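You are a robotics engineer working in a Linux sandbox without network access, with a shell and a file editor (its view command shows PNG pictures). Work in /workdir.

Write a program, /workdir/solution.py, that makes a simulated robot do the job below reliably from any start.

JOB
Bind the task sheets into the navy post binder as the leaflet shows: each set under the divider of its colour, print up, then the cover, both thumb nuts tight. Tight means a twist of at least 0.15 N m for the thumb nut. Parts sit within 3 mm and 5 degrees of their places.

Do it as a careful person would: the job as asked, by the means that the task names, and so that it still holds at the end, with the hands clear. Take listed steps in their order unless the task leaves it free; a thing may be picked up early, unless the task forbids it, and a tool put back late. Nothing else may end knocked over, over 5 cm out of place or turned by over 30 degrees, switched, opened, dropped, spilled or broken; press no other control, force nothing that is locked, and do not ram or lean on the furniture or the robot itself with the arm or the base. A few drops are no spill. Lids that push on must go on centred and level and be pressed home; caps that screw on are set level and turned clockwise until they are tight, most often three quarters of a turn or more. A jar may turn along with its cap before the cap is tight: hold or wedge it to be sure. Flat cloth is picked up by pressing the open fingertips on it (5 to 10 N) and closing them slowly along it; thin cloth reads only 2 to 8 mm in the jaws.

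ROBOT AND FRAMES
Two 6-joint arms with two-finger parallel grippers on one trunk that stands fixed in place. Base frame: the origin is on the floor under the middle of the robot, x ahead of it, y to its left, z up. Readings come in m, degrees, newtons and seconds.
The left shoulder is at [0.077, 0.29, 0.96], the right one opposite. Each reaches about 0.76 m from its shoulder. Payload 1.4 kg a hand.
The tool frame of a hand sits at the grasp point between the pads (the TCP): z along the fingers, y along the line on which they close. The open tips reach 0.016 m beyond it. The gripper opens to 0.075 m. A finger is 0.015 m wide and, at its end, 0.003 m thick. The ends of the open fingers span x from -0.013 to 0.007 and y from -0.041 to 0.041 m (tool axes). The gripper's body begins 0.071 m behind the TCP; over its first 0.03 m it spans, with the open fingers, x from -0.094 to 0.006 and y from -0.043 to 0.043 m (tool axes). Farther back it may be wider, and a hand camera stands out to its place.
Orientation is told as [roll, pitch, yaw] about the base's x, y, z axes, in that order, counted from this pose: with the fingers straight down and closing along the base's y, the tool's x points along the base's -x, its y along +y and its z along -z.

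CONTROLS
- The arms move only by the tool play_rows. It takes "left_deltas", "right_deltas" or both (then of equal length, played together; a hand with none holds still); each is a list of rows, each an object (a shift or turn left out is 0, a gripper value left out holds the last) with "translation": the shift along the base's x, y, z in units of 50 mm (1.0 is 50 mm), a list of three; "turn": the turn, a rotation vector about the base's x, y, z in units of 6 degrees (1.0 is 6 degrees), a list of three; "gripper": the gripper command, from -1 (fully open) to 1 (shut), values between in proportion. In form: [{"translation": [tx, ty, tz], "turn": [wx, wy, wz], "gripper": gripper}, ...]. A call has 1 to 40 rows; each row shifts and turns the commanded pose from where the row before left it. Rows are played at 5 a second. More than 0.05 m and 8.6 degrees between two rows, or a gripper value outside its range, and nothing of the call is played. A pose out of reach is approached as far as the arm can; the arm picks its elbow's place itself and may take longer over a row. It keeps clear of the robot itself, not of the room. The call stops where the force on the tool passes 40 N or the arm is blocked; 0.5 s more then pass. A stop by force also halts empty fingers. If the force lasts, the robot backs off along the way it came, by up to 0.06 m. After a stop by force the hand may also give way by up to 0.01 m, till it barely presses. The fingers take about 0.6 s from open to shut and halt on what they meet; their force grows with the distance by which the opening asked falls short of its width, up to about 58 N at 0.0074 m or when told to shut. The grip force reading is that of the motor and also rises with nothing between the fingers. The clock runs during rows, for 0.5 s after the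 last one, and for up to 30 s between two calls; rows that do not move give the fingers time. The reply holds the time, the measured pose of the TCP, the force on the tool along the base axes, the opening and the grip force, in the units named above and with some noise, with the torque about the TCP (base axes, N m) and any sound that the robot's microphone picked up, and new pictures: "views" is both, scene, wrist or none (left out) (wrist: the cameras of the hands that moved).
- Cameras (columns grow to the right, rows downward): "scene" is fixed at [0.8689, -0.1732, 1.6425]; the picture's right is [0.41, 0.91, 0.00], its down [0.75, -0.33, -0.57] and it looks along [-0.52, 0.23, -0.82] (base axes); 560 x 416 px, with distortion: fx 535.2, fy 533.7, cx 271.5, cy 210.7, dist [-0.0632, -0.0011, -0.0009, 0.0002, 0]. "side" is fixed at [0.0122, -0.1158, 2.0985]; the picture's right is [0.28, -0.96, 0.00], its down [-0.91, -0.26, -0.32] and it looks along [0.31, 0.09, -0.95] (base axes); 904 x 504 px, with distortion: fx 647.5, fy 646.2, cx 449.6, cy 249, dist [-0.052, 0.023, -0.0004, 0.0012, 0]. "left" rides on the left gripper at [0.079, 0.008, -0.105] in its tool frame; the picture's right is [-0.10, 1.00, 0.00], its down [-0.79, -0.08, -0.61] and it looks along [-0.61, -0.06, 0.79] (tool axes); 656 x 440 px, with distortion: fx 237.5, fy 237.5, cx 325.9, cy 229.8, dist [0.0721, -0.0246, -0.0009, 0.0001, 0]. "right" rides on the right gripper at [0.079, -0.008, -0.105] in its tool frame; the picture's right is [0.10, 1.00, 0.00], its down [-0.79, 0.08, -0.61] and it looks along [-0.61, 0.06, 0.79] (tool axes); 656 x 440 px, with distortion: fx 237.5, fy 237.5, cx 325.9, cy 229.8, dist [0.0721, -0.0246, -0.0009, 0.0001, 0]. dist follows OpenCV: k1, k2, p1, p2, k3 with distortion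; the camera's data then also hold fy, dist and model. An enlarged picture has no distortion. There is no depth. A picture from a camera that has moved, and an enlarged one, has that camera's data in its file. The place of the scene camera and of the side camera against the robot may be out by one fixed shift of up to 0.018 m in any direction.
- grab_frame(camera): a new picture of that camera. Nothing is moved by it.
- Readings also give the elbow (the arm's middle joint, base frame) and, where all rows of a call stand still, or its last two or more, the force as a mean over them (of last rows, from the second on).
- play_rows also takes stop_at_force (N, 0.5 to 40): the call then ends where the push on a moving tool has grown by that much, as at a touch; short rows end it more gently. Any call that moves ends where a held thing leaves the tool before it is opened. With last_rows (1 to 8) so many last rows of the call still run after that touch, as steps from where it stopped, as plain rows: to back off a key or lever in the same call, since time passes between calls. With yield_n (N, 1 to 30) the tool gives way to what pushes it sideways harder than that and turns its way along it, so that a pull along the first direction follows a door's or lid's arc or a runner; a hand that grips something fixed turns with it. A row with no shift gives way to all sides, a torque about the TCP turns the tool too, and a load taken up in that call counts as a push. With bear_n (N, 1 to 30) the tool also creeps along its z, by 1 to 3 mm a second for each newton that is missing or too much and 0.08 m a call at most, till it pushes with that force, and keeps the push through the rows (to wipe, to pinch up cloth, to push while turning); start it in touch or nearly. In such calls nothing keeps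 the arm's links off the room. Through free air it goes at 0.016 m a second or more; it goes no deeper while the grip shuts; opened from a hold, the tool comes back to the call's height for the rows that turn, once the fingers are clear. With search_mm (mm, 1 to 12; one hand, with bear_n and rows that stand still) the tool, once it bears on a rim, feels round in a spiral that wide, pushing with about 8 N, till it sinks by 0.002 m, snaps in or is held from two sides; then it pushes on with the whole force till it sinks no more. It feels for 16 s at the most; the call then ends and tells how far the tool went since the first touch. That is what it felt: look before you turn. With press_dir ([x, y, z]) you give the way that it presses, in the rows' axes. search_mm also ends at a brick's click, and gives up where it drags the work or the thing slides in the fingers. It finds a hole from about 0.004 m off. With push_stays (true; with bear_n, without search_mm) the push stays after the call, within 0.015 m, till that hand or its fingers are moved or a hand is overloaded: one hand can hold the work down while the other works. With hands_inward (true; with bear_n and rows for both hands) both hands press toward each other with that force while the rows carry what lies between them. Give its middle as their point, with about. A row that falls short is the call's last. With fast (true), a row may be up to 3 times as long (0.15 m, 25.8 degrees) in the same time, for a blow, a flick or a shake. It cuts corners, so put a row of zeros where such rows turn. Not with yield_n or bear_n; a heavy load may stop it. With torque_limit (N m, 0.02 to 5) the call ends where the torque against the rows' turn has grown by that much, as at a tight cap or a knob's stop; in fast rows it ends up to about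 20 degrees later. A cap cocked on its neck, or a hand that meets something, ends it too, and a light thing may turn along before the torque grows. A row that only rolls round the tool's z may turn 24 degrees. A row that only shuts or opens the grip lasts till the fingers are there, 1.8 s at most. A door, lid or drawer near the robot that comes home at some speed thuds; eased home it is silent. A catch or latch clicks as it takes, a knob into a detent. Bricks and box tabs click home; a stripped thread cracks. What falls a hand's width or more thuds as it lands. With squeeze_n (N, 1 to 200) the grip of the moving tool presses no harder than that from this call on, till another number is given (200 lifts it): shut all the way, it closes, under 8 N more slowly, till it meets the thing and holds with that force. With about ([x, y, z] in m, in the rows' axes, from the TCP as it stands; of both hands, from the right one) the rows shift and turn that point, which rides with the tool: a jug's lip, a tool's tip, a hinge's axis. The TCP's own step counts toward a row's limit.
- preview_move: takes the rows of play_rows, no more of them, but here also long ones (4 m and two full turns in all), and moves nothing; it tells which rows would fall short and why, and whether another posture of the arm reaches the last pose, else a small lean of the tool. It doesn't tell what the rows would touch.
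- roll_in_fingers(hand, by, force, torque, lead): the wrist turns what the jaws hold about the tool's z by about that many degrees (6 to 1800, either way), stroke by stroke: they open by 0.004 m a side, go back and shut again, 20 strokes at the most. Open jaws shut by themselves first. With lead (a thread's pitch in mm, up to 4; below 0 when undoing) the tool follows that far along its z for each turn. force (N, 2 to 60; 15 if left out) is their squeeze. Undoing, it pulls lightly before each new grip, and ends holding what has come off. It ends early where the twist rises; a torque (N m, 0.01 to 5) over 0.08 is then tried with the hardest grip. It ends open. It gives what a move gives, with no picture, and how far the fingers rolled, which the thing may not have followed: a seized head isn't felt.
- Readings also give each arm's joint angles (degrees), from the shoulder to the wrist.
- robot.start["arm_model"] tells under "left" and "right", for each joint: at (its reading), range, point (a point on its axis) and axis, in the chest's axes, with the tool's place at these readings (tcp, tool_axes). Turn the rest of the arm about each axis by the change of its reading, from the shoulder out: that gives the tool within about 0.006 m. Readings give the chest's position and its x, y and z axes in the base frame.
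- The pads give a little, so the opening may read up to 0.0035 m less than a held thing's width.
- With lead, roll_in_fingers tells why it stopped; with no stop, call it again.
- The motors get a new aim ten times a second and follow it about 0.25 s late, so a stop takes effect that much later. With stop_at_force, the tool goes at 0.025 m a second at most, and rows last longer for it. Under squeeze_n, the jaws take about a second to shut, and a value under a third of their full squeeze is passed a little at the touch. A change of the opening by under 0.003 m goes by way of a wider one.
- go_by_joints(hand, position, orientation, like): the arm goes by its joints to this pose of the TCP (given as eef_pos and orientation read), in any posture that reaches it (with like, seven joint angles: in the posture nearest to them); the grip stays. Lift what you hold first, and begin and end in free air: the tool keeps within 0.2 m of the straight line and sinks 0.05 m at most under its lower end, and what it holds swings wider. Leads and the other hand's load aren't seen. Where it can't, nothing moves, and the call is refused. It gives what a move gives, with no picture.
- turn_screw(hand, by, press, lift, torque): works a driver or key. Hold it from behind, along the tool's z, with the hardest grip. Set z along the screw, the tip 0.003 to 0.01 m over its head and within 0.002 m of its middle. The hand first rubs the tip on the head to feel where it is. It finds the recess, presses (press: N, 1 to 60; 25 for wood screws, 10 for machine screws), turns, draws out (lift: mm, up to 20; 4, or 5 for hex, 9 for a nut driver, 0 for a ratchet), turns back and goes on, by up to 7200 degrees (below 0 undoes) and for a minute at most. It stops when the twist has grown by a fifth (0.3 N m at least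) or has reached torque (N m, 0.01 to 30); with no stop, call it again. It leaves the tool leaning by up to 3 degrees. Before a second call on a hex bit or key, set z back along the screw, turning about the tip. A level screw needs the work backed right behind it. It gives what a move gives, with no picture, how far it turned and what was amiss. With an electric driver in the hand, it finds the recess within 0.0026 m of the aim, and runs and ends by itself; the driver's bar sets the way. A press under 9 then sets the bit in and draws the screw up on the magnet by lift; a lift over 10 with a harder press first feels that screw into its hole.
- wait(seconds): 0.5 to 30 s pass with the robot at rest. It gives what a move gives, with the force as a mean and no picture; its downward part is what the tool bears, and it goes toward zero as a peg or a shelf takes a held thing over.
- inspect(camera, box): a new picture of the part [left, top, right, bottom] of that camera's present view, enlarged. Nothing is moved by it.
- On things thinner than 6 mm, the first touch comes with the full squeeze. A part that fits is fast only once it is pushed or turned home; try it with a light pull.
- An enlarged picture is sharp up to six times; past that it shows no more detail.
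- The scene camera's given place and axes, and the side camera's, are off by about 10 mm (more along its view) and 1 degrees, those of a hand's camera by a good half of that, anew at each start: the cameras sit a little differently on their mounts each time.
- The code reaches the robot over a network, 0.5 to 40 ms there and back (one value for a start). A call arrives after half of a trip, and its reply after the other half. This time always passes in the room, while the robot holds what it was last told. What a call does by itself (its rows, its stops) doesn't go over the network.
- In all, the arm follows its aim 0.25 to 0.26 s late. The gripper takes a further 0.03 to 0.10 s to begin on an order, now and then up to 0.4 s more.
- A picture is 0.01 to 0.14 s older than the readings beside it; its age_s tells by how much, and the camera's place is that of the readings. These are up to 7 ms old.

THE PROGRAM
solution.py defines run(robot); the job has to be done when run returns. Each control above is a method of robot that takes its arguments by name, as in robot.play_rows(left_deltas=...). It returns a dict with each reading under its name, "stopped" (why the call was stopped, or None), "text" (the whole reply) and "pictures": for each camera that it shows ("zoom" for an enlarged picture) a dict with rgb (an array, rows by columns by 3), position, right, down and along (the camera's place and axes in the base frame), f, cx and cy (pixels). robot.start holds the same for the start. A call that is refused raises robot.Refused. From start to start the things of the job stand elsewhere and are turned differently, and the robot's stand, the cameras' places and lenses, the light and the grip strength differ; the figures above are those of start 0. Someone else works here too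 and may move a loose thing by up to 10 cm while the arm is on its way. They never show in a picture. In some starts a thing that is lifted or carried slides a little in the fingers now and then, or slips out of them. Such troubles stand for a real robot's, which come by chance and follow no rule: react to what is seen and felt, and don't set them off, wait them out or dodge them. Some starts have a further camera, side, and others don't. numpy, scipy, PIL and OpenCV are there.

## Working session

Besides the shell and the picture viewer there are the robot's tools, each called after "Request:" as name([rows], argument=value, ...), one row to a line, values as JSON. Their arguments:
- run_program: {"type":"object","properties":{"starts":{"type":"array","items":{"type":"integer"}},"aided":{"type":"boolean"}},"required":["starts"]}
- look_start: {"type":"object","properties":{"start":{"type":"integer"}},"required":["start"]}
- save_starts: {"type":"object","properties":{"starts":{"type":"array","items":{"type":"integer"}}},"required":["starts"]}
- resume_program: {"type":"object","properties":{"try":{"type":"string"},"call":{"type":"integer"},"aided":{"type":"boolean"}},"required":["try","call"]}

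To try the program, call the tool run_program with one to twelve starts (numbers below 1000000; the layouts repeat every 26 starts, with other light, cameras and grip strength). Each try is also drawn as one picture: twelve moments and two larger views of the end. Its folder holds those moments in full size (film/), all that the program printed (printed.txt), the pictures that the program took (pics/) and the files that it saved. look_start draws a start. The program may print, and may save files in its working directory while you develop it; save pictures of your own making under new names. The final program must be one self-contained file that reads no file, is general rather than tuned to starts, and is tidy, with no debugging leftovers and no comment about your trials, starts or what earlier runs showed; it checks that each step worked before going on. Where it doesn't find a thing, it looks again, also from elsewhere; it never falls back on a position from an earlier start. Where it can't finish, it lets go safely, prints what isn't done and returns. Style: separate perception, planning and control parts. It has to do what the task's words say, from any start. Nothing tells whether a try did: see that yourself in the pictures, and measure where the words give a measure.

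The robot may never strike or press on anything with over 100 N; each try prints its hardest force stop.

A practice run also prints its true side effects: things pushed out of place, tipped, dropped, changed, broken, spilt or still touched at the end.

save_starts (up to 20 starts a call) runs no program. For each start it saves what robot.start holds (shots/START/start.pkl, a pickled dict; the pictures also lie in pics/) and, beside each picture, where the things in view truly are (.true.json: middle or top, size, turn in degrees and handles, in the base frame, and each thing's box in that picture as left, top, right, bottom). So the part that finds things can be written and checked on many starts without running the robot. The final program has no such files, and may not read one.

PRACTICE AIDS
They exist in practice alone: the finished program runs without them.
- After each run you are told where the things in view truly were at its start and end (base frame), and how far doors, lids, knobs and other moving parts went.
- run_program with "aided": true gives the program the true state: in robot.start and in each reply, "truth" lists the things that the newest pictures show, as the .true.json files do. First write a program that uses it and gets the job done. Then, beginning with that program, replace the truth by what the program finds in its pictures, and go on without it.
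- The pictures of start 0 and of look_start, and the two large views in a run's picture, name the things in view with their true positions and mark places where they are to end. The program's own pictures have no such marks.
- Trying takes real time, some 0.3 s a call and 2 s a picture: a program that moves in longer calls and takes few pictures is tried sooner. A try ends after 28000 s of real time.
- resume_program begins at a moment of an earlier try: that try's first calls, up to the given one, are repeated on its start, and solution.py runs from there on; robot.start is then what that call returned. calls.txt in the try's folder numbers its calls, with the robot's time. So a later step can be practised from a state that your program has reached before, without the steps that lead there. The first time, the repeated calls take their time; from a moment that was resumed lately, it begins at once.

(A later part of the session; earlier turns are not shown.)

```bash
cd /workdir/dev/src; wc -l *.py; cat 55_task.py
```

```text
   223 00_head.py
   134 10_kin.py
   220 20_est.py
   365 30_vision.py
   192 40_search.py
   272 45_eyes.py
   181 50_plan.py
   394 55_task.py
   137 60_ctl.py
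   648 70_job.py
  2766 total
SHEET_OPENING = 0.016
SHEET_PITCH = 8 * DEG      # the fore edge rides higher than the holes, for the gripper's body to clear the desk


def edge_grasp(sheet, hand, along, tilt, rolled=False, depth=0.006):
    """A tool's pose in a sheet's frame: the right hand's on the fore edge, the left hand's on the spine."""
    edge = shift(sheet.fore, 0, 0) if hand == "right" else shift(sheet.spine, 0, 0) @ turn(0, 0, np.pi)
    square = frame(np.array([[0.0, 0.0, -1.0], [-1.0, 0.0, 0.0], [0.0, 1.0, 0.0]]))
    return edge @ shift(-depth, along, 0) @ square @ turn(0, -tilt, 0) @ turn(0, 0, np.pi * rolled)


def edge_grasps(sheet, hand, depth=0.006):
    places = ((-0.04, 30), (0.0, 0), (0.04, -30), (0.0, 30), (0.0, -30), (-0.06, 45), (0.06, -45))
    return [edge_grasp(sheet, hand, along, tilt * DEG, rolled, depth) for along, tilt in places for rolled in (False, True)]


def filing_grasp(sheet):
    return edge_grasps(sheet, "right")[0]


def sheet_exit(scene, hand):
    """Tool poses that take a sheet that has just been gripped up to where it is free of the sorter."""
    room, tool, sorter = Room(scene, hand, alone=True), scene.pose(hand), scene.pose("sorter")
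    first = shift(0, 0, 0.04) @ tool
    ways = grid([0.05, 0.08, 0.12, 0.16, 0.18, 0.2], [0.0, 0.03, 0.06, 0.09], np.array([0, -10, -20, 10]) * DEG)
    for up, back, swing in sorted(ways, key=lambda way: way[0] + way[1] + 0.15 * abs(way[2])):
        end = shift(*tool[:3, 3] + [0, 0, up] - back * sorter[:3, 0]) @ turn(*swing * sorter[:3, 1]) @ frame(tool[:3, :3])
        joints = room.reach(end, room.here, TRANSIT_CLEARANCE)
        if joints is None:
            continue
        load = move(end, room.load[:, :3]) + np.array([0.03, 0.06, 0.09])[:, None, None] * sorter[:3, 1]
        if (min(box_distance(load, *solid).min() for solid in room.solids) > TRANSIT_CLEARANCE
                and room.line([first, end], room.here) is not None):
            return first, end
    return (first,)


def over_posts(height, back=0.0):
    """A carried sheet's pose in the binder's frame, with its holes so high over the desk."""
    return shift(back, 0, height) @ turn(0, -SHEET_PITCH, 0)


def filing_ease(room, binder, grasp=filing_grasp(SHEETS[0])):
    """Below zero if the right arm has little room to lay a sheet that it holds so into a binder that stands so."""
    ease, joints = np.inf, None
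    for height, back in ((0.028, 0), (0.028, 0.05), (0.07, 0.04)):
        joints = room.arm.solve(binder @ over_posts(height, back) @ grasp, joints)
        if joints is None:
            return -1.0
        ease = min(ease, room.slack(joints) / (10 * DEG), (room.clearance(joints) - 0.008) / 0.025)
    return ease


def filing_room(scene):
    return Room(scene, "right", without=("desk", "binder"), opening=0.01, empty=True, alone=True)


def binder_suits(scene):
    room, binder = filing_room(scene), scene.pose("binder")
    ease = filing_ease(room, binder)
    if ease < -0.3 or plate_gap(scene, [binder @ PLATE_MIDDLE])[0] < 0:
        return False
    return ease > 0.1 or ease > filing_ease(room, binder_place(scene) @ inverse(PLATE_MIDDLE)) - 0.3


def grasp_suits(scene, sheet):
    """Whether the sheet in the right hand is held well enough to be laid into the binder."""
    room, binder, grasp = filing_room(scene), scene.pose("binder"), scene.pose("right", sheet.name)
    bite = -box_distance(move(grasp, [0, 0, TIP_Z]), np.eye(4), (sheet.body[0] - [0, 0, 1], sheet.body[1] + [0, 0, 1]))
    return bite > 0.007 and filing_ease(room, binder, grasp) > min(0.0, filing_ease(room, binder)) - 0.15


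def plate_gap(scene, middles):
    """For poses of the plate's middle: its least distance from the things on the desk and from the desk's edge."""
    half = (PLATE[1] - PLATE[0]) / 2
    rim = np.array([p for p in grid(np.linspace(-1, 1, 12), np.linspace(-1, 1, 15), [1.0]) if np.abs(p[:2]).max() == 1])
    points = np.array([move(pose, rim * half) for pose in middles])
    gaps = [box_distance(points, *solid).min(1) for solid in scene.solids(without=("desk", "binder"))]
    return np.min(gaps + [np.array([pose[0, 3] for pose in middles]) - scene.front - 0.08], 0)


def desk_steps(stops):
    """Short steps (x, y, yaw) from stop to stop."""
    return [a + (b - a) * share for a, b in zip(stops, stops[1:])
            for share in np.linspace(0, 1, int(np.linalg.norm((b - a) * [1, 1, 0.12]) / 0.015) + 2)[1:]]


def binder_place(scene):
    """The best place on the desk for the middle of the binder."""
    room, middle, now = filing_room(scene), (scene.front + scene.back) / 2, yaw_of(scene.pose("binder"))

    def merit(place):
        (x, y, yaw), pose = place, on_desk(*place)
        ease = min(filing_ease(room, pose @ inverse(PLATE_MIDDLE)), (plate_gap(scene, [pose])[0] - 0.01) / 0.02, 1)
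        return ease - 0.1 * abs(wrap(yaw - now)) - abs(x - middle) - 0.5 * abs(y - 0.38)

    best = max(grid(middle + np.array([-0.04, -0.02, 0, 0.02]), np.arange(0.26, 0.47, 0.04),
                    np.arange(-120, -59, 15) * DEG), key=merit)
    return on_desk(*max(best + grid([-0.01, 0, 0.01], [-0.02, 0, 0.02], [-5 * DEG, 0, 5 * DEG]), key=merit))


def binder_way(scene):
    """Poses along which the binder's middle gets to a place that suits the right arm."""
    start, goal, middle = scene.pose("binder") @ PLATE_MIDDLE, binder_place(scene), (scene.front + scene.back) / 2
    ways = []
    for x, y, laps in grid(middle + np.array([-0.05, -0.025, 0]), np.arange(0.2, 0.47, 0.05), [0, 1]):
        angle = wrap(yaw_of(goal) - yaw_of(start))
        angle -= laps * np.sign(angle) * 2 * np.pi
        for early, late in ((0, 1), (0.5, 0.5), (0, 0.5)):
            stops = np.array([[*start[:2, 3], 0], [x, y, early * angle], [x, y, late * angle], [*goal[:2, 3], angle]])
            way = [on_desk(sx, sy, yaw_of(start) + yaw) for sx, sy, yaw in desk_steps(stops)]
            ways.append((len(way) + 400 * np.maximum(0, 0.012 - plate_gap(scene, way)).sum(), way))
    return min(ways, key=lambda pair: pair[0])[1]


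POST_OPENING = 0.026


def post_stroke(scene, way):
    """The grasp of a post, in the binder's frame, that gets farthest along a way, and how many steps it gets."""
    room, binder = Room(scene, "left", without=("desk", "binder"), opening=POST_OPENING), scene.pose("binder")
    strokes = []
    for post, yaw, tilt in itertools.product(POSTS, np.arange(-120, 121, 20) * DEG, np.array([0, 15, 30]) * DEG):
        height = min(stack_top(scene.bound) + 0.008 + 0.008 * np.sin(tilt), POST_TOP - 0.006)
        pose = upright(*move(binder, post + [0, 0, height]), yaw, tilt) @ shift(0, 0, -TIP_Z)
        joints = room.reach(pose, clearance=0.008)
        if joints is None or room.reach(shift(0, 0, 0.07) @ pose, joints, 0.008) is None:
            continue
        grasp = inverse(binder) @ pose
        steps, ease = room.extent([middle @ inverse(PLATE_MIDDLE) @ grasp for middle in way], 0.008, joints)
        if steps:
            strokes.append((steps + ease - tilt / (10 * DEG) + scene.whim(), grasp, steps))
    return max(strokes, key=lambda stroke: stroke[0])[1:] if strokes else (None, 0)


def stack_nudges(sheet):
    """Pushes, as two points each in the binder's frame, for a sheet that hangs: on its edges, or down between the posts."""
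    edges = [([0.004, side * sheet.half_length], [0, side]) for side in (-1, 1)] + [([sheet.spine, 0], [-1, 0])]
    nudges = [(np.r_[np.add(edge, 0.018 * np.array(out)), THREAD_FOOT - 0.003], np.r_[edge, THREAD_FOOT - 0.005])
              for edge, out in edges]
    return nudges + [([0.003, 0, POST_TOP + 0.005], [0.003, 0, THREAD_FOOT - 0.004])]


def pushing_poses(scene, points):
    """Poses of the shut left hand with its tips at two points and its rear away from the push, or None."""
    room, way = Room(scene, "left", without=("binder", "desk")), unit(points[1] - points[0])
    for tilt, yaw in grid(np.array([0, 15, 30]) * DEG, np.array([0, 30, -30, 60, -60, 90, -90, 120, -120]) * DEG):
        poses = [upright(*point, yaw, tilt) @ shift(0, 0, -TIP_Z) for point in points]
        path = room.visit([shift(0, 0, 0.05) @ poses[0], *poses]) if poses[0][:3, 0] @ way > -0.2 else None
        if path is not None and room.clearance(path).min() > 0.006:
            return poses
    return None


def is_threaded(scene, sheet):
    """Whether a sheet has come down print up with both holes over the posts."""
    pose = scene.pose(sheet.name, "binder")
    holes = move(pose, POSTS) - POSTS
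    return pose[2, 2] > 0.9 and np.abs(holes[:, :2]).max() < 3 * MM and holes[:, 2].max() < POST_TOP - 2 * MM


@dataclass
class Pick:
    """How a hand takes a fallen sheet by an edge. The poses are the tool's, in the sheet's frame."""
    hand: str
    grasp: np.ndarray
    opening: float
    beside: np.ndarray
    under: np.ndarray      # the lower finger is under the edge
    raised: np.ndarray     # the sheet has been hinged up to the slope of the fingers


def hook(sheet, hand, grasp, dip):
    """A pick with the fingers sloping against the sheet by an angle: above zero from the side of its print."""
    near, far, out = (sheet.fore, sheet.spine, 1) if hand == "right" else (sheet.spine, sheet.fore, -1)
    hinge = shift(far, 0, 0) @ turn(0, -out * dip, 0) @ shift(-far, 0, 0)
    opening, edge = SHEET_OPENING + 0.03 * abs(np.sin(dip)), np.array([near, 0, 0])
    lift = np.sign(dip) * ((opening - sheet.thickness) / 2 - 0.004) * hinge[:3, 2]
    under = shift(*edge - move(hinge, edge) + lift) @ hinge @ grasp
    return Pick(hand, grasp, opening, shift(out * 0.05, 0, 0) @ under, under, hinge @ grasp)


def edge_pick(scene, sheet):
    """The best pick of a fallen sheet, or None if no finger fits under its long edges."""
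    pose, picks = scene.pose(sheet.name), []
    for hand, depth, dip in itertools.product(HANDS, (0.006, -0.002), np.array([0, 12, 24, 36]) * DEG):
        room = Room(scene, hand, without=[sheet.name], alone=True)
        for index, grasp in enumerate(edge_grasps(sheet, hand, depth)):
            pick = hook(sheet, hand, grasp, dip * np.sign(pose[2, 2]))
            room.opening = pick.opening
            if room.hand_clearance(pose @ pick.under, pick.opening) < 1.5 * MM:
                continue
            path = room.visit([pose @ pick.beside, pose @ pick.under, shift(0, 0, 0.04) @ pose @ pick.raised])
            if path is not None and (gaps := room.clearance(path)).min() > 1.5 * MM:
                ease = min(room.slack(path).min() / (8 * DEG), gaps[1] / 0.006, gaps[[0, 2]].min() / 0.012, 1)
                handy = 60 * depth - dip - 0.03 * index + 0.5 * (hand == "right" and index == 0)
                picks.append((ease + handy + scene.whim(), pick))
    return max(picks, key=lambda pair: pair[0])[1] if picks else None


PINCH_CORNER = 0.005     # x of the fingertips' square corner, in the tool's frame
PINCH_SQUEEZE = 15       # N; a harder grip rides up out of the hole
SPINE_HEIGHT, OVERHANG = 0.047, 0.045
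PROPPED_YAW = -78 * DEG  # a sheet that points this way has its spine toward the left hand


def face_up(pose):
    """The frame of a lying sheet, turned over about its x if the print is down."""
    return pose if pose[2, 2] > 0 else pose @ turn(np.pi, 0, 0)


def pinch_width(sheet):
    return sheet.half_length - POSTS[1, 1] - HOLE_RADIUS


def hole_pinch(sheet, post, way):
    """A tool's pose on a lying sheet: one fingertip's corner at the top of a hole, the other past the short edge."""
    side = np.sign(POSTS[post, 1])
    lean = turn(-side * (sheet.thickness - 1.5 * MM) / 2 / pinch_width(sheet), 0, 0)
    return (shift(*POSTS[post] + [0, 0, sheet.thickness / 2]) @ lean @ upright(0, 0, 0, (1 - way) * np.pi / 2, 35 * DEG)
            @ shift(-PINCH_CORNER, side * way * (pinch_width(sheet) / 2 + 0.005), -TIP_Z))


def prop_way(scene, sheet):
    """Poses along which a lying sheet is drawn, with its spine raised, until that overhangs the posts."""
    binder = scene.pose("binder")
    start = inverse(binder) @ face_up(scene.pose(sheet.name)) @ sheet.middle
    skew = np.clip(wrap(PROPPED_YAW - yaw_of(binder)), -25 * DEG, 25 * DEG)
    angle, along = wrap(yaw_of(start) - skew), np.array([np.cos(skew), np.sin(skew)])
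    goal = (sheet.middle[0, 3] - sheet.spine - OVERHANG) * along
    if abs(angle) > 50 * DEG:
        turning = [[0.14, 0, skew + angle], [0.14, 0, skew]]
    else:
        turning = [[*goal + np.clip(np.linalg.norm(start[:2, 3] - goal) / 2, 0, 0.07) * along, skew]]
    stops = np.array([[*start[:2, 3], skew + angle], *turning, [*goal, skew]])
    raised = inverse(sheet.middle) @ shift(0, 0, SPINE_HEIGHT) @ turn(0, 12 * DEG, 0)
    return [binder @ shift(x, y, 0) @ turn(0, 0, yaw) @ raised for x, y, yaw in [stops[0], *desk_steps(stops)]]


def pinch_stroke(scene, sheet, way):
    """The hole pinch that gets farthest along a way, and how many steps it gets."""
    room = Room(scene, "left", without=("desk", "binder", sheet.name), opening=FULL_OPENING, alone=True)
    lies, strokes = face_up(scene.pose(sheet.name)), []
    for post, side in itertools.product((0, 1), (1, -1)):
        grasp = hole_pinch(sheet, post, side)
        steps, ease = room.extent([lies @ grasp] + [pose @ grasp for pose in way], 0.006)
        if steps > 2:
            strokes.append((steps + ease + 3 * scene.whim(), grasp, steps - 1))
    return max(strokes, key=lambda stroke: stroke[0])[1:] if strokes else (None, 0)


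HANDOVER_OPENING = 0.034


def meeting(scene, sheet, giver, grasps):
    """A pose in the air at which a carried sheet can change hands, and the first of some grasps that can take it."""
    held = scene.pose(giver, sheet.name)
    giving = Room(scene, giver, alone=True)
    taking = Room(scene, OTHER[giver], opening=HANDOVER_OPENING, alone=True)
    places = grid([0.36, 0.42, 0.48], [0.05, 0.15, -0.05], [1.1, 1.16], np.array([-80, -100, -120]) * DEG,
                  np.array([0, -30, 150, 180]) * DEG)
    poses = [shift(x, y, z) @ turn(0, 0, yaw) @ turn(roll, 0, 0) @ inverse(sheet.middle) for x, y, z, yaw, roll in places]
    given = [(ease, pose) for pose in poses if (ease := giving.ease([pose @ held, pose @ held @ shift(0, 0, -0.05)])) > 0]
    for grasp in grasps:
        eases = [min(1.0, ease, taking.ease([pose @ grasp, pose @ grasp @ shift(0, 0, -0.07)])) for ease, pose in given]
        if max(eases, default=0) > 0.15:
            return given[np.argmax(eases)][1], grasp
    raise Trouble(f"there is no place to hand the {sheet.name} over")


def waiting_pose(scene):
    """Joint angles at which the right hand keeps its sheet clear of the binder."""
    room, name = Room(scene, "right", alone=True), scene.held["right"]
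    held = inverse(SHEET_NAMED[name].middle) @ scene.pose("right", name)
    for z, y, x, yaw in grid([1.02, 1.1], [-0.05, 0.03, 0.1], [0.38, 0.44], np.array([-70, -90, -110]) * DEG):
        if (joints := room.reach(shift(x, y, z) @ turn(0, 0, yaw) @ held, clearance=TRANSIT_CLEARANCE)) is not None:
            return joints
    raise Trouble("the right hand has no place to wait")


def laying_pose(scene, hand):
    """A tool pose at which a carried sheet slopes down to the free desk, with its far edge about to touch."""
    sheet = SHEET_NAMED[scene.held[hand]]
    room, held = Room(scene, hand, without=["desk"], alone=True), scene.pose(hand, sheet.name)
    far, out = (sheet.spine, 1) if hand == "right" else (sheet.fore, -1)
    ys = scene.pose("sorter")[1, 3] + np.array([0.27, 0.32, 0.23, 0.4, 0.5])
    for slope, y, yaw, roll in grid(np.array([14, 25]) * DEG, ys, np.array([-90, -110, -70]) * DEG, [0, np.pi]):
        lies = on_desk((scene.front + scene.back) / 2, y, yaw) @ inverse(sheet.middle)
        pose = lies @ shift(far, 0, 0.006) @ turn(0, -out * slope, 0) @ shift(-far, 0, 0) @ turn(roll, 0, 0) @ held
        if all(room.reach(shift(0, 0, height) @ pose, clearance=0.003) is not None for height in (0, 0.04)):
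            return pose
    raise Trouble(f"there is no place to lay the {sheet.name} down")


def taker_grasps(sheet, hand):
    """The grasps by which a hand takes a sheet from the other, the most useful first."""
    grasps = edge_grasps(sheet, hand)
    return [grasps[i] for i in ((0, 3, 2) if hand == "right" else (5, 13, 4))]


NUT_OPENING = 0.042
STROKE_OPENING = 0.035
NUT_APPROACH = 0.05
STROKE_TILT = np.arctan(ROLL_AXIS_X / WRIST_Z)     # the wrist stands still over the nut while the hand turns


def nut_grasp(yaw, tilt=0.0):
    """The tool's pose in a nut's frame, with the fingertips a little past the middle of its wheel."""
    return upright(0, 0, (NUT_HEIGHT - NUT_WHEEL) / 2, yaw, tilt) @ shift(0, 0, 0.0035 - TIP_Z)


def nut_ease(room, pose):
    """Below zero if a hand cannot come down to a tool pose at a nut and shut there."""
    tips = min(room.hand_clearance(pose, opening) for opening in (NUT_OPENING, 2 * NUT_RADIUS)) / 0.002
    path = room.visit([shift(0, 0, 0.006) @ pose, pose @ shift(0, 0, -NUT_APPROACH)]) if tips > -0.6 else None
    if path is None:
        return -1.0
    path = np.linspace(*path, 4)
    return min(1.0, tips, (room.clearance(path).min() - 0.001) / 0.005, room.slack(path).min() / (8 * DEG))


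def fit_to_screw(grasp):
    """Whether a nut that is held so can be set on a post in view of the hand's camera."""
    return grasp[2, 2] < -0.8 and grasp[2, 0] < 0.15 and abs(grasp[2, 1]) < 0.2


def nut_pick(scene, name):
    """The hand that is to take a nut and its grasp, or None."""
    nut, picks = scene.pose(name), []
    for hand in HANDS:
        room = Room(scene, hand, without=[name], opening=NUT_OPENING, alone=True)
        for yaw, tilt in grid(np.arange(0, 360, 15) * DEG, np.array([0, 15, 30, 45, 60, 75, -20, -40, -60]) * DEG):
            pose = nut @ nut_grasp(yaw, tilt)
            if pose[2, 2] > -0.65 or abs(pose[2, 1]) > 0.4:
                continue
            short = np.clip(0.002 - room.hand_clearance(pose, NUT_OPENING), 0, 0.003)
            grasp = nut_grasp(yaw, tilt) @ shift(0, 0, -short)
            if (ease := nut_ease(room, nut @ grasp)) > -0.6:
                direct = hand == "left" and fit_to_screw(grasp) and ease > 0
                handy = STROKE_TILT if hand == "left" else 30 * DEG
                awkward = 2 * abs(tilt - handy) + 2 * abs(pose[2, 1]) + 0.1 * abs(yaw_of(pose @ FINGERS_DOWN))
                picks.append((ease + 4 * min(ease, 0) + 2 * direct - awkward - 150 * short + scene.whim(), hand, grasp))
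    return max(picks, key=lambda pick: pick[0])[1:] if picks else None


def nut_stop(scene, hand, name):
    """A level, free place for a carried nut to be set down, from which the left hand can take it squarely."""
    room, grasp = Room(scene, hand, opening=NUT_OPENING, empty=True, alone=True), scene.pose(hand, name)
    left = Room(scene, "left", opening=NUT_OPENING, empty=True, alone=True)
    around = grid([-0.018, 0, 0.018], [-0.018, 0, 0.018], [0.004])
    solids, stops = scene.solids(without=["desk"]), []
    for x, y in grid(scene.front + np.geomspace(0.02, 0.15, 8), np.arange(-0.09, 0.25, 0.03)):
        foot = np.array([x, y, scene.support([x, y, 0])])
        if (foot[2] > DESK_Z + 0.01 or any(scene.support(foot + offset) != foot[2] for offset in around)
                or min(box_distance(foot + around, *solid).min() for solid in solids) < 0.002):
            continue
        lies = shift(*foot) @ shift(0, 0, NUT_HEIGHT / 2)
        onward = max(nut_ease(left, lies @ nut_grasp(yaw * DEG, STROKE_TILT)) for yaw in (-60, -20, 20))
        for yaw in np.arange(-20, 101, 30) * DEG * (1 if hand == "right" else -1) if onward > 0 else ():
            place = lies @ turn(0, 0, yaw - yaw_of(grasp @ FINGERS_DOWN))
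            ease = min(onward, nut_ease(room, place @ grasp))
            if ease > 0:
                stops.append((ease + min(x - scene.front, 0.06) / 0.05 - 30 * (foot[2] - DESK_Z), place))
    if not stops:
        raise Trouble("there is no place to set a nut down")
    return max(stops, key=lambda stop: stop[0])[1]


def nut_on_post(post, height):
    """A nut's pose in the binder's frame, with its foot so high over a post's tip."""
    return shift(*POSTS[post]) @ shift(0, 0, POST_TOP + NUT_HEIGHT / 2 + height)


def nut_stroke(scene, name, nut, grasp, longest):
    """Angles about a nut's axis, falling, through which the left hand can turn it."""
    room = Room(scene, "left", without=("binder", "desk", name), opening=NUT_OPENING, empty=True)
    angles = np.arange(180, -180, -10) * DEG - yaw_of(nut @ grasp @ FINGERS_DOWN)
    for clearance in (0.012, 0.003):
        runs, joints = [[]], None
        for angle in angles:
            joints = room.reach(nut @ turn(0, 0, angle) @ grasp, joints, clearance)
            if joints is None:
                runs.append([])
            else:
                runs[-1].append(angle)
        run = max(runs, key=len)
        if len(run) > 10:
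            break
    if len(run) < 5:
        raise Trouble("the left hand has no room to turn the thumb nut")
    spare = max(0, len(run) - 1 - round(longest / (10 * DEG)))
    return run[spare // 2:len(run) - (spare + 1) // 2]
```

```bash
cd /workdir/dev/src; cat 60_ctl.py; sed -n 1,330p 70_job.py
```

```text
# =============================================================================================
# Control
# =============================================================================================

ROW_SHIFT, ROW_TURN = 0.05, 6 * DEG     # the units of play_rows
LONGEST_LEAD = 0.03                     # of the command over an arm that is free to follow
TOUCH = 20                              # N; the joints' friction alone does not read so high


def to_rows(poses):
    return [{"translation": ((b[:3, 3] - a[:3, 3]) / ROW_SHIFT).tolist(),
             "turn": (Rotation.from_matrix(b[:3, :3] @ a[:3, :3].T).as_rotvec() / ROW_TURN).tolist()}
            for a, b in zip(poses, poses[1:])]


class Hand:
    """Moves one arm to where the belief says it truly has to be."""

    def __init__(self, robot, scene, name):
        self.robot, self.scene, self.name = robot, scene, name
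        self.belief, self.arm = scene.belief, scene.belief.arms[name]
        self.command = self.belief.joints[name].copy()   # the pose last commanded, as joint angles
        self.force = 0.0

    @property
    def pose(self):
        return self.belief.pose(self.name)

    @property
    def opening(self):
        return self.belief.opening[self.name]

    def room(self, **options):
        return Room(self.scene, self.name, **options)

    def play(self, rows, **options):
        """Returns why the rows were stopped, or None."""
        reply = self.robot.play_rows(**{f"{self.name}_deltas": rows}, **options)
        self.belief.take_readings(reply)
        self.force = np.linalg.norm(reply[f"{self.name}_ft_force"])
        if reply["stopped"]:
            self.rebase()
            load = self.scene.held[self.name]
            if load and "left the tool" in reply["stopped"]:
                self.scene.held[self.name] = None
                self.belief.hang(load, None, spread(0.05, 30 * DEG))
                raise Slipped(f"the {load} slipped out of the fingers")
        return reply["stopped"]

    def rebase(self):
        self.command = self.belief.joints[self.name].copy()

    def follow(self, path, speed, keep_corners=False, **options):
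        """Play a way in true joint angles, keeping the command's present lead. Returns why it stopped, or None."""
        motors = np.array([self.belief.joints[self.name]] + [self.belief.motor_joints(self.name, at) for at in path])
        poses = self.arm.forward(np.linspace(motors[:-1], motors[1:], 9))
        strides = 8 * np.diff(poses, axis=0)
        counts = 1e-6 + np.max([np.linalg.norm(strides[..., :3, 3], axis=2).max(0) / (speed / 5),
                                np.linalg.norm(strides[..., :3, :3], axis=(2, 3)).max(0) / np.sqrt(2) / (7.5 * DEG),
                                np.abs(np.diff(motors, axis=0)).max(1) / (speed * 25 * DEG)], 0)
        marks = np.r_[0, np.cumsum(np.ceil(counts) if keep_corners else counts)]
        samples = np.linspace(0, marks[-1], int(np.ceil(marks[-1])) + 1)
        commands = self.command - motors[0] + np.array([np.interp(samples, marks, joint) for joint in motors.T]).T
        rows = to_rows(self.arm.forward(commands))
        self.command = commands[-1]
        for first in range(0, len(rows), 40):
            stopped = self.play(rows[first:first + 40], **options)
            if stopped:
                return stopped
        return self.unwind()

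    def unwind(self):
        """If the arm has been held up far short of its command, take the command back to it, and say so."""
        reached, command = self.arm.forward(np.array([self.belief.joints[self.name], self.command]))
        if np.linalg.norm((reached - command)[:3, 3]) < LONGEST_LEAD:
            return None
        self.play(to_rows([between(command, reached, share) for share in np.linspace(0, 1, 9)]))
        self.rebase()
        return "held up"

    def travel(self, goal, path=None):
        """Go through free air to true joint angles."""
        stopped = self.follow((self.room().route(goal) if path is None else path)[1:], 0.18, keep_corners=True)
        if stopped or np.linalg.norm(self.pose[:3, 3] - self.arm.forward(goal)[:3, 3]) > 0.02:
            raise Trouble(f"the {self.name} arm did not get through: {stopped or 'it fell short'}")

    def go_to(self, pose):
        joints = self.room().reach(pose)
        if joints is None:
            raise Trouble(f"a pose is out of the {self.name} arm's reach")
        self.travel(joints)

    def try_slide(self, *poses, speed=0.06, **options):
        """Go straight through tool poses. Returns why it was stopped, or None."""
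        room = self.room(alone=True)
        room.margin = np.full(6, 0.5 * DEG)
        path = room.line([self.pose, *poses], room.here)
        if path is None:
            raise Trouble(f"a pose is out of the {self.name} arm's reach")
        return self.follow(path[1:], speed, **options)

    def slide(self, *poses, speed=0.06):
        stopped = self.try_slide(*poses, speed=speed)
        if stopped:
            raise Trouble(f"the {self.name} hand was {stopped}")

    def rise(self, height):
        """Go straight up, as far toward that height as the arm reaches."""
        for share in (1.0, 0.6, 0.3):
            if self.room(alone=True).reach(shift(0, 0, share * height) @ self.pose) is not None:
                return self.slide(shift(0, 0, share * height) @ self.pose, speed=0.08)

    def settle(self, pose, point=(0.0, 0.0, TIP_Z), within=0.5 * MM, tries=4):
        """Work off the lag of the joints until a point of the tool is where the pose puts it, or it meets something."""
        for left in reversed(range(tries + 1)):
            if self.force > TOUCH:
                return self.slide(self.pose @ shift(0, 0, -3 * MM))
            miss = np.linalg.norm(move(self.pose, point) - move(pose, point))
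            if not left or (miss < within and np.linalg.norm(to_step(inverse(pose) @ self.pose)[3:]) < 0.6 * DEG):
                return
            self.slide(pose)

    def open(self, opening):
        self.scene.held[self.name] = None
        if abs(self.opening - opening) > 1.5 * MM:
            self.play([{"gripper": float(np.clip(1 - 2 * opening / FULL_OPENING, -1, 1))}])

    def shut(self, thinnest=-1.0, thickest=1.0, squeeze=200):
        """Grip, as hard as the hand can unless told otherwise, and tell if what is between the fingers is that thick."""
        self.play([{"gripper": 1.0}], squeeze_n=squeeze)
        return thinnest < self.opening < thickest

    def carry(self, name, sigmas):
        self.belief.hang(name, self.name, sigmas)
        self.scene.held[self.name] = name


# =============================================================================================
# The job
# =============================================================================================

REST = {"left": upright(0.32, 0.60, 1.03, tilt=30 * DEG), "right": upright(0.30, -0.44, 1.03, tilt=30 * DEG)}
TIGHTENING = 0.23   # N m at which a stroke ends; the job asks for 0.15


class Job:
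    def __init__(self, robot):
        self.scene = Scene(robot.start)
        self.belief = self.scene.belief
        self.eyes = Eyes(robot, self.scene)
        self.hands = {name: Hand(robot, self.scene, name) for name in HANDS}
        self.left, self.right = self.hands["left"], self.hands["right"]
        self.tight = set()    # posts whose nut is tight

    def do(self):
        self.persist(self.survey)
        for sheet in SHEETS:
            self.persist(self.bind_sheet, sheet, tries=6)
        self.rest(self.right)
        for post in (1, 0):
            self.persist(self.fasten, post, tries=6)
        self.persist(self.fasten, 1)

    def persist(self, step, *arguments, tries=3):
        for self.scene.setbacks in range(tries):
            try:
                return step(*arguments)
            except Trouble as trouble:
                if self.scene.setbacks == tries - 1:
                    raise
                print(f"Trying again: {trouble}.")
                self.back_off()

    def back_off(self):
        for hand in self.hands.values():
            if hand.room().clearance(hand.room().here) < TRANSIT_CLEARANCE:
                if not self.scene.held[hand.name]:
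                    hand.open(hand.opening + 0.012)
                with suppress(Trouble):
                    hand.rise(0.04)

    def undone(self):
        return ([f"the {sheet.name} is not bound" for sheet in SHEETS[self.scene.bound:]]
                + [f"the nut of post {post + 1} is not tight" for post in (0, 1) if post not in self.tight])

    def finish(self):
        for hand in self.hands.values():
            for step in (self.let_go, lambda hand: hand.rise(0.05), self.rest):
                with suppress(Trouble, self.eyes.robot.Refused):
                    step(hand)

    def let_go(self, hand):
        """Put what a hand carries down on the desk."""
        name = self.scene.held[hand.name]
        if name in self.scene.nuts:
            self.set_down_nut(hand)
        elif name:
            pose = laying_pose(self.scene, hand.name)
            hand.go_to(shift(0, 0, 0.04) @ pose)
            hand.slide(pose, speed=0.04)
            hand.open(SHEET_OPENING)
            self.belief.hang(name, None, spread(0.02, 10 * DEG))
            hand.slide(shift(*-0.05 * unit(pose[:3, 2] * [1, 1, 0])) @ pose, speed=0.04)

    # ----- looking -----

    def rest(self, hand):
        if np.linalg.norm((hand.pose - REST[hand.name])[:3, 3]) > 0.02:
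            hand.go_to(REST[hand.name])

    def look_at(self, hand, point, **options):
        """Bring a hand's camera to bear on a point, and tell if that could be done."""
        for joints in itertools.islice(viewpoints(self.scene, hand.name, point, **options), 3):
            try:
                path = hand.room().route(joints)
            except Trouble:
                continue
            hand.travel(joints, path)
            return True
        return False

    def find(self, hand, name):
        """Look for the sorter or the binder: from here, where the fixed cameras see it, then along the desk."""
        see = self.eyes.find_sorter if name == "sorter" else self.eyes.find_binder
        if see(hand.name):
            return
        side = 1 if hand is self.left else -1
        for yaw, y in ((0, 0.2), (30, 0.4), (-30, 0.0), (15, 0.3)):
            hint = self.eyes.hint(name)
            point = np.array([0.42, side * y, DESK_Z]) if hint is None else hint
            if self.look_at(hand, point, distance=0.34, yaws=(yaw, yaw / 2, 0, -yaw)) and see(hand.name):
                return
        raise Trouble(f"the {name} is not to be found")

    def see_binder(self, *details):
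        """Measure the binder with the left camera; if it is not where it was, find it and return False."""
        if self.eyes.binder("left", self.eyes.look("left", *details)):
            return True
        self.find(self.left, "binder")
        return False

    def survey(self):
        scene, eyes = self.scene, self.eyes
        for hand in HANDS:
            eyes.fingers(hand)
        self.find(self.left, "sorter")
        scene.clutter = scene.pose("sorter")[1, 3] + 0.04
        self.find(self.left, "binder")
        spans = []
        for yaw in (-40, 40):
            self.look_at(self.left, (scene.pose("binder") @ PLATE_MIDDLE)[:3, 3], yaws=(yaw, yaw / 2, 0))
            pictures = eyes.look("left", eyes.round_posts(0.02))
            if not eyes.binder("left", pictures):
                raise Trouble("the binder is not where it was")
            eyes.sorter("left", pictures[:1])
            spans.append(eyes.desk("left", pictures[0]))
            fronts, backs = ([span[i] for span in spans if span[i] is not None] for i in (0, 1))
            scene.front = max(fronts, default=scene.pose("sorter")[0, 3] + SORTER_BASE[0][0] - 0.03)
            scene.back = min(backs, default=scene.pose("sorter")[0, 3] + SORTER_BASE[1][0] + 0.03)
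            list(eyes.find_nuts("left", pictures[0], tries=2))
        eyes.fingers("left")
        for yaw in (0, 40):
            self.look_at(self.right, scene.pose("sorter")[:3, 3] + [0, -0.05, 0.1], yaws=(yaw, yaw / 2, 0))
            if not eyes.sorter("right", eyes.look("right")):
                self.find(self.right, "sorter")
        eyes.fingers("right")

    # ----- the binder -----

    def turn_binder(self):
        """Take the binder by a post and slide it to where the right hand can lay sheets into it."""
        hand, scene = self.left, self.scene
        if scene.held["right"]:
            self.right.travel(waiting_pose(scene))
        else:
            self.rest(self.right)
        way = binder_way(scene)
        while way:
            grasp, steps = post_stroke(scene, way)
            if grasp is None:
                raise Trouble("the binder's posts are out of reach")
            hand.open(POST_OPENING)
            hand.go_to(shift(0, 0, 0.07) @ scene.pose("binder") @ grasp)
            for height in (0.035, 0.0):
                if not self.see_binder():
                    return
                hand.slide(shift(0, 0, height) @ scene.pose("binder") @ grasp)
            hand.settle(scene.pose("binder") @ grasp, within=1 * MM)
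            if not hand.shut(2 * MM, 6.5 * MM):
                hand.open(POST_OPENING)
                hand.rise(0.07)
                self.find(hand, "binder")
                raise Trouble("the fingers missed the post")
            held = inverse(PLATE_MIDDLE) @ grasp
            stopped = hand.try_slide(*[shift(0, 0, 1.5 * MM) @ middle @ held for middle in way[:steps]], speed=0.1)
            binder = hand.pose @ inverse(grasp)
            self.belief.place("binder", on_desk(*binder[:2, 3], yaw_of(binder)), lying(0.008, 6 * DEG))
            hand.open(POST_OPENING)
            hand.rise(0.07)
            self.look_at(hand, (scene.pose("binder") @ PLATE_MIDDLE)[:3, 3])
            if not self.see_binder() or stopped:
                return
            way = way[steps:]

    def watch_posts(self):
        """See to it that the binder suits the right hand and that the left camera looks at its posts."""
        scene = self.scene
        for _ in range(6):
            if not binder_suits(scene):
                self.turn_binder()
                continue
            posts = move(scene.pose("binder"), [0.02, 0.01, 0.03])
            if np.linalg.norm(move(self.eyes.place_of("left"), 0.3 * GAZE) - posts) < 0.025:
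                return
            if self.look_at(self.left, posts, distance=0.3):
                self.see_binder(self.eyes.round_posts())
        raise Trouble("the binder does not get to a place where it can be filled")

    # ----- the sheets -----

    def bind_sheet(self, sheet):
        scene, index = self.scene, SHEETS.index(sheet)
        if scene.bound == index and sheet not in scene.filed and sheet.name not in scene.held.values():
            self.recover_sheet(sheet)
        if sheet in scene.filed:
            self.watch_posts()
            self.take_sheet(sheet)
        if scene.bound == index:
            self.present_sheet(sheet)
            self.thread(sheet)
            self.release_sheet(sheet)
        self.flatten(sheet)

    def take_sheet(self, sheet):
        hand, scene = self.right, self.scene
        grasp = filing_grasp(sheet)
        hand.open(SHEET_OPENING)
        hand.go_to(shift(0, 0, 0.055) @ scene.pose(sheet.name) @ grasp)
        pictures = self.eyes.look("right")
        if not self.eyes.sorter("right", pictures):
            self.find(hand, "sorter")
            raise Trouble("the sorter is not where it was")
        self.eyes.sheet("right", sheet, pictures, share=0.6)
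        hand.slide(shift(0, 0, 0.03) @ scene.pose(sheet.name) @ grasp)
        hand.slide(scene.pose(sheet.name) @ grasp)
        hand.settle(scene.pose(sheet.name) @ grasp, within=1.5 * MM)
        if not hand.shut(sheet.thickness - 1.7 * MM, sheet.thickness + 1.5 * MM):
            scene.filed.remove(sheet)
            raise Trouble(f"the fingers missed the {sheet.name}")
        hand.carry(sheet.name, spread((2 * MM, 2 * MM, 1 * MM), 2 * DEG))
        scene.filed.remove(sheet)
        hand.slide(*sheet_exit(scene, "right"), speed=0.09)

    def present_sheet(self, sheet):
        """Bring the carried sheet under the left camera and see how it sits; if it sits badly, take it anew."""
        hand, scene = self.right, self.scene
        for _ in range(4):
            if scene.held["left"]:
                self.hand_over(sheet, self.left)
            self.watch_posts()
            if grasp_suits(scene, sheet):
                hand.go_to(scene.pose("binder") @ over_posts(0.065, 0.035) @ scene.pose("right", sheet.name))
                pictures = self.see_sheet(sheet, 7 * MM, back=0.035)
                if not self.eyes.binder("left", pictures):
                    hand.travel(waiting_pose(scene))
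                    self.find(self.left, "binder")
                    continue
            if grasp_suits(scene, sheet):
                return
            self.hand_over(sheet, hand)
        raise Trouble(f"the {sheet.name} does not get over the posts")

    def see_sheet(self, sheet, slide=0.7 * MM, back=0.0):
        pictures = self.eyes.look("left", self.eyes.round_posts(back))
        if not self.eyes.carried_sheet("left", sheet, pictures, slide):
            raise Trouble(f"the {sheet.name} is not seen in the hand")
        return pictures

    def hole_miss(self, sheet):
        """Where the lower rims of a sheet's holes are from the posts' tips, in the binder's axes."""
        holes = move(self.scene.pose(sheet.name, "binder"), POSTS - [0, 0, sheet.thickness / 2])
        return holes - POSTS - [0, 0, POST_TOP]

    def steer(self, sheet, height, gain=1.0):
        """Move the carried sheet's holes toward a place so high over the posts' tips."""
        aim = self.scene.pose("binder") @ over_posts(POST_TOP + sheet.thickness / 2 + height)
        self.right.slide(between(self.right.pose, aim @ self.scene.pose("right", sheet.name), gain))

    def thread(self, sheet):
        """Lower the carried sheet in small steps until both posts are through its holes."""
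        self.steer(sheet, 0.010)
        self.see_sheet(sheet)
        pressed = 0
        for _ in range(26):
            miss = self.hole_miss(sheet)
            aside, height = np.linalg.norm(miss[:, :2], axis=1).max(), miss[:, 2].mean()
            if height < -5.5 * MM or pressed > 9:
                break
            sink = height > 4 * MM or aside < 0.9 * MM or height < -2 * MM
            pressed += bool(sink and height < 1.5 * MM)
            self.steer(sheet, height - 3 * MM * sink, gain=0.75)
        self.see_sheet(sheet)
        miss = self.hole_miss(sheet)
        if miss[:, 2].max() > -2.5 * MM or np.abs(miss[:, :2]).max() > 4 * MM:
            self.right.rise(0.012 + 0.003 * pressed)
            self.belief.loosen("binder", spread((3 * MM, 3 * MM, 0), (0, 0, 2 * DEG)))
            raise Trouble(f"the {sheet.name} does not go onto the posts")

    def release_sheet(self, sheet):
        hand, scene = self.right, self.scene
        hand.open(sheet.thickness + 0.008)
        self.belief.place(sheet.name, bound_pose(scene.bound), spread(1 * MM, 1 * DEG), "binder")
        self.belief.loosen("binder", spread((2 * MM, 2 * MM, 0), (0, 0, 1 * DEG)))
        scene.bound += 1
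        hand.slide(shift(*scene.pose("binder")[:3, :3] @ [0.05, 0, 0.004]) @ hand.pose, speed=0.04)
        hand.rise(0.03)

    def flatten(self, sheet):
        """See that the last sheet lies flat on the posts, and nudge it off their ledges if it hangs."""
        nudges = itertools.cycle(stack_nudges(sheet))
        for attempt in range(7):
            self.watch_posts()
            pictures = self.eyes.look("left", self.eyes.round_posts())
            see = self.eyes.posts if sheet is SHEETS[-1] else self.eyes.binder
            hang = self.eyes.top_sheet("left", pictures) if see("left", pictures) else None
            if hang is None:
                self.find(self.left, "binder")
            elif hang < min(2.0 + 0.3 * attempt, 3.0) * MM:
                return
            else:
                self.nudge_stack(*next(nudges))
        raise Trouble(f"the {sheet.name} does not lie flat on the posts")

    def nudge_stack(self, start, end):
        """Push with the left fingertips from one point to another, in the binder's frame."""
        hand, binder = self.left, self.scene.pose("binder")
        self.rest(self.right)
        hand.shut()
        poses = pushing_poses(self.scene, move(binder, [start, end]))
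        if poses is not None:
            hand.go_to(shift(0, 0, 0.035) @ poses[0])
            hand.slide(poses[0])
            hand.settle(poses[0], within=1.5 * MM, tries=2)
            hand.slide(poses[1], speed=0.02)
            hand.slide(poses[0], shift(0, 0, 0.05) @ poses[0])
            self.belief.loosen("binder", spread((4 * MM, 4 * MM, 0), (0, 0, 3 * DEG)))
        hand.open(NUT_OPENING)

    # ----- a sheet that has slid or fallen -----

    def recover_sheet(self, sheet):
        """Find a sheet that has fallen. Unless it is back in its slot or on the posts, get it into a hand."""
        scene = self.scene
        for _ in range(5):
            self.find_sheet(sheet)
            if sheet in scene.filed:
                return
            if is_threaded(scene, sheet):
                scene.fallen, scene.bound = [], scene.bound + 1
                return
            if pick := edge_pick(scene, sheet):
                return self.lift_sheet(sheet, pick)
            self.prop_sheet(sheet)
        raise Trouble(f"the {sheet.name} cannot be picked up")

    def find_sheet(self, sheet):
        """Look for a sheet where it was last, where the fixed cameras see it, then along the desk."""
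```

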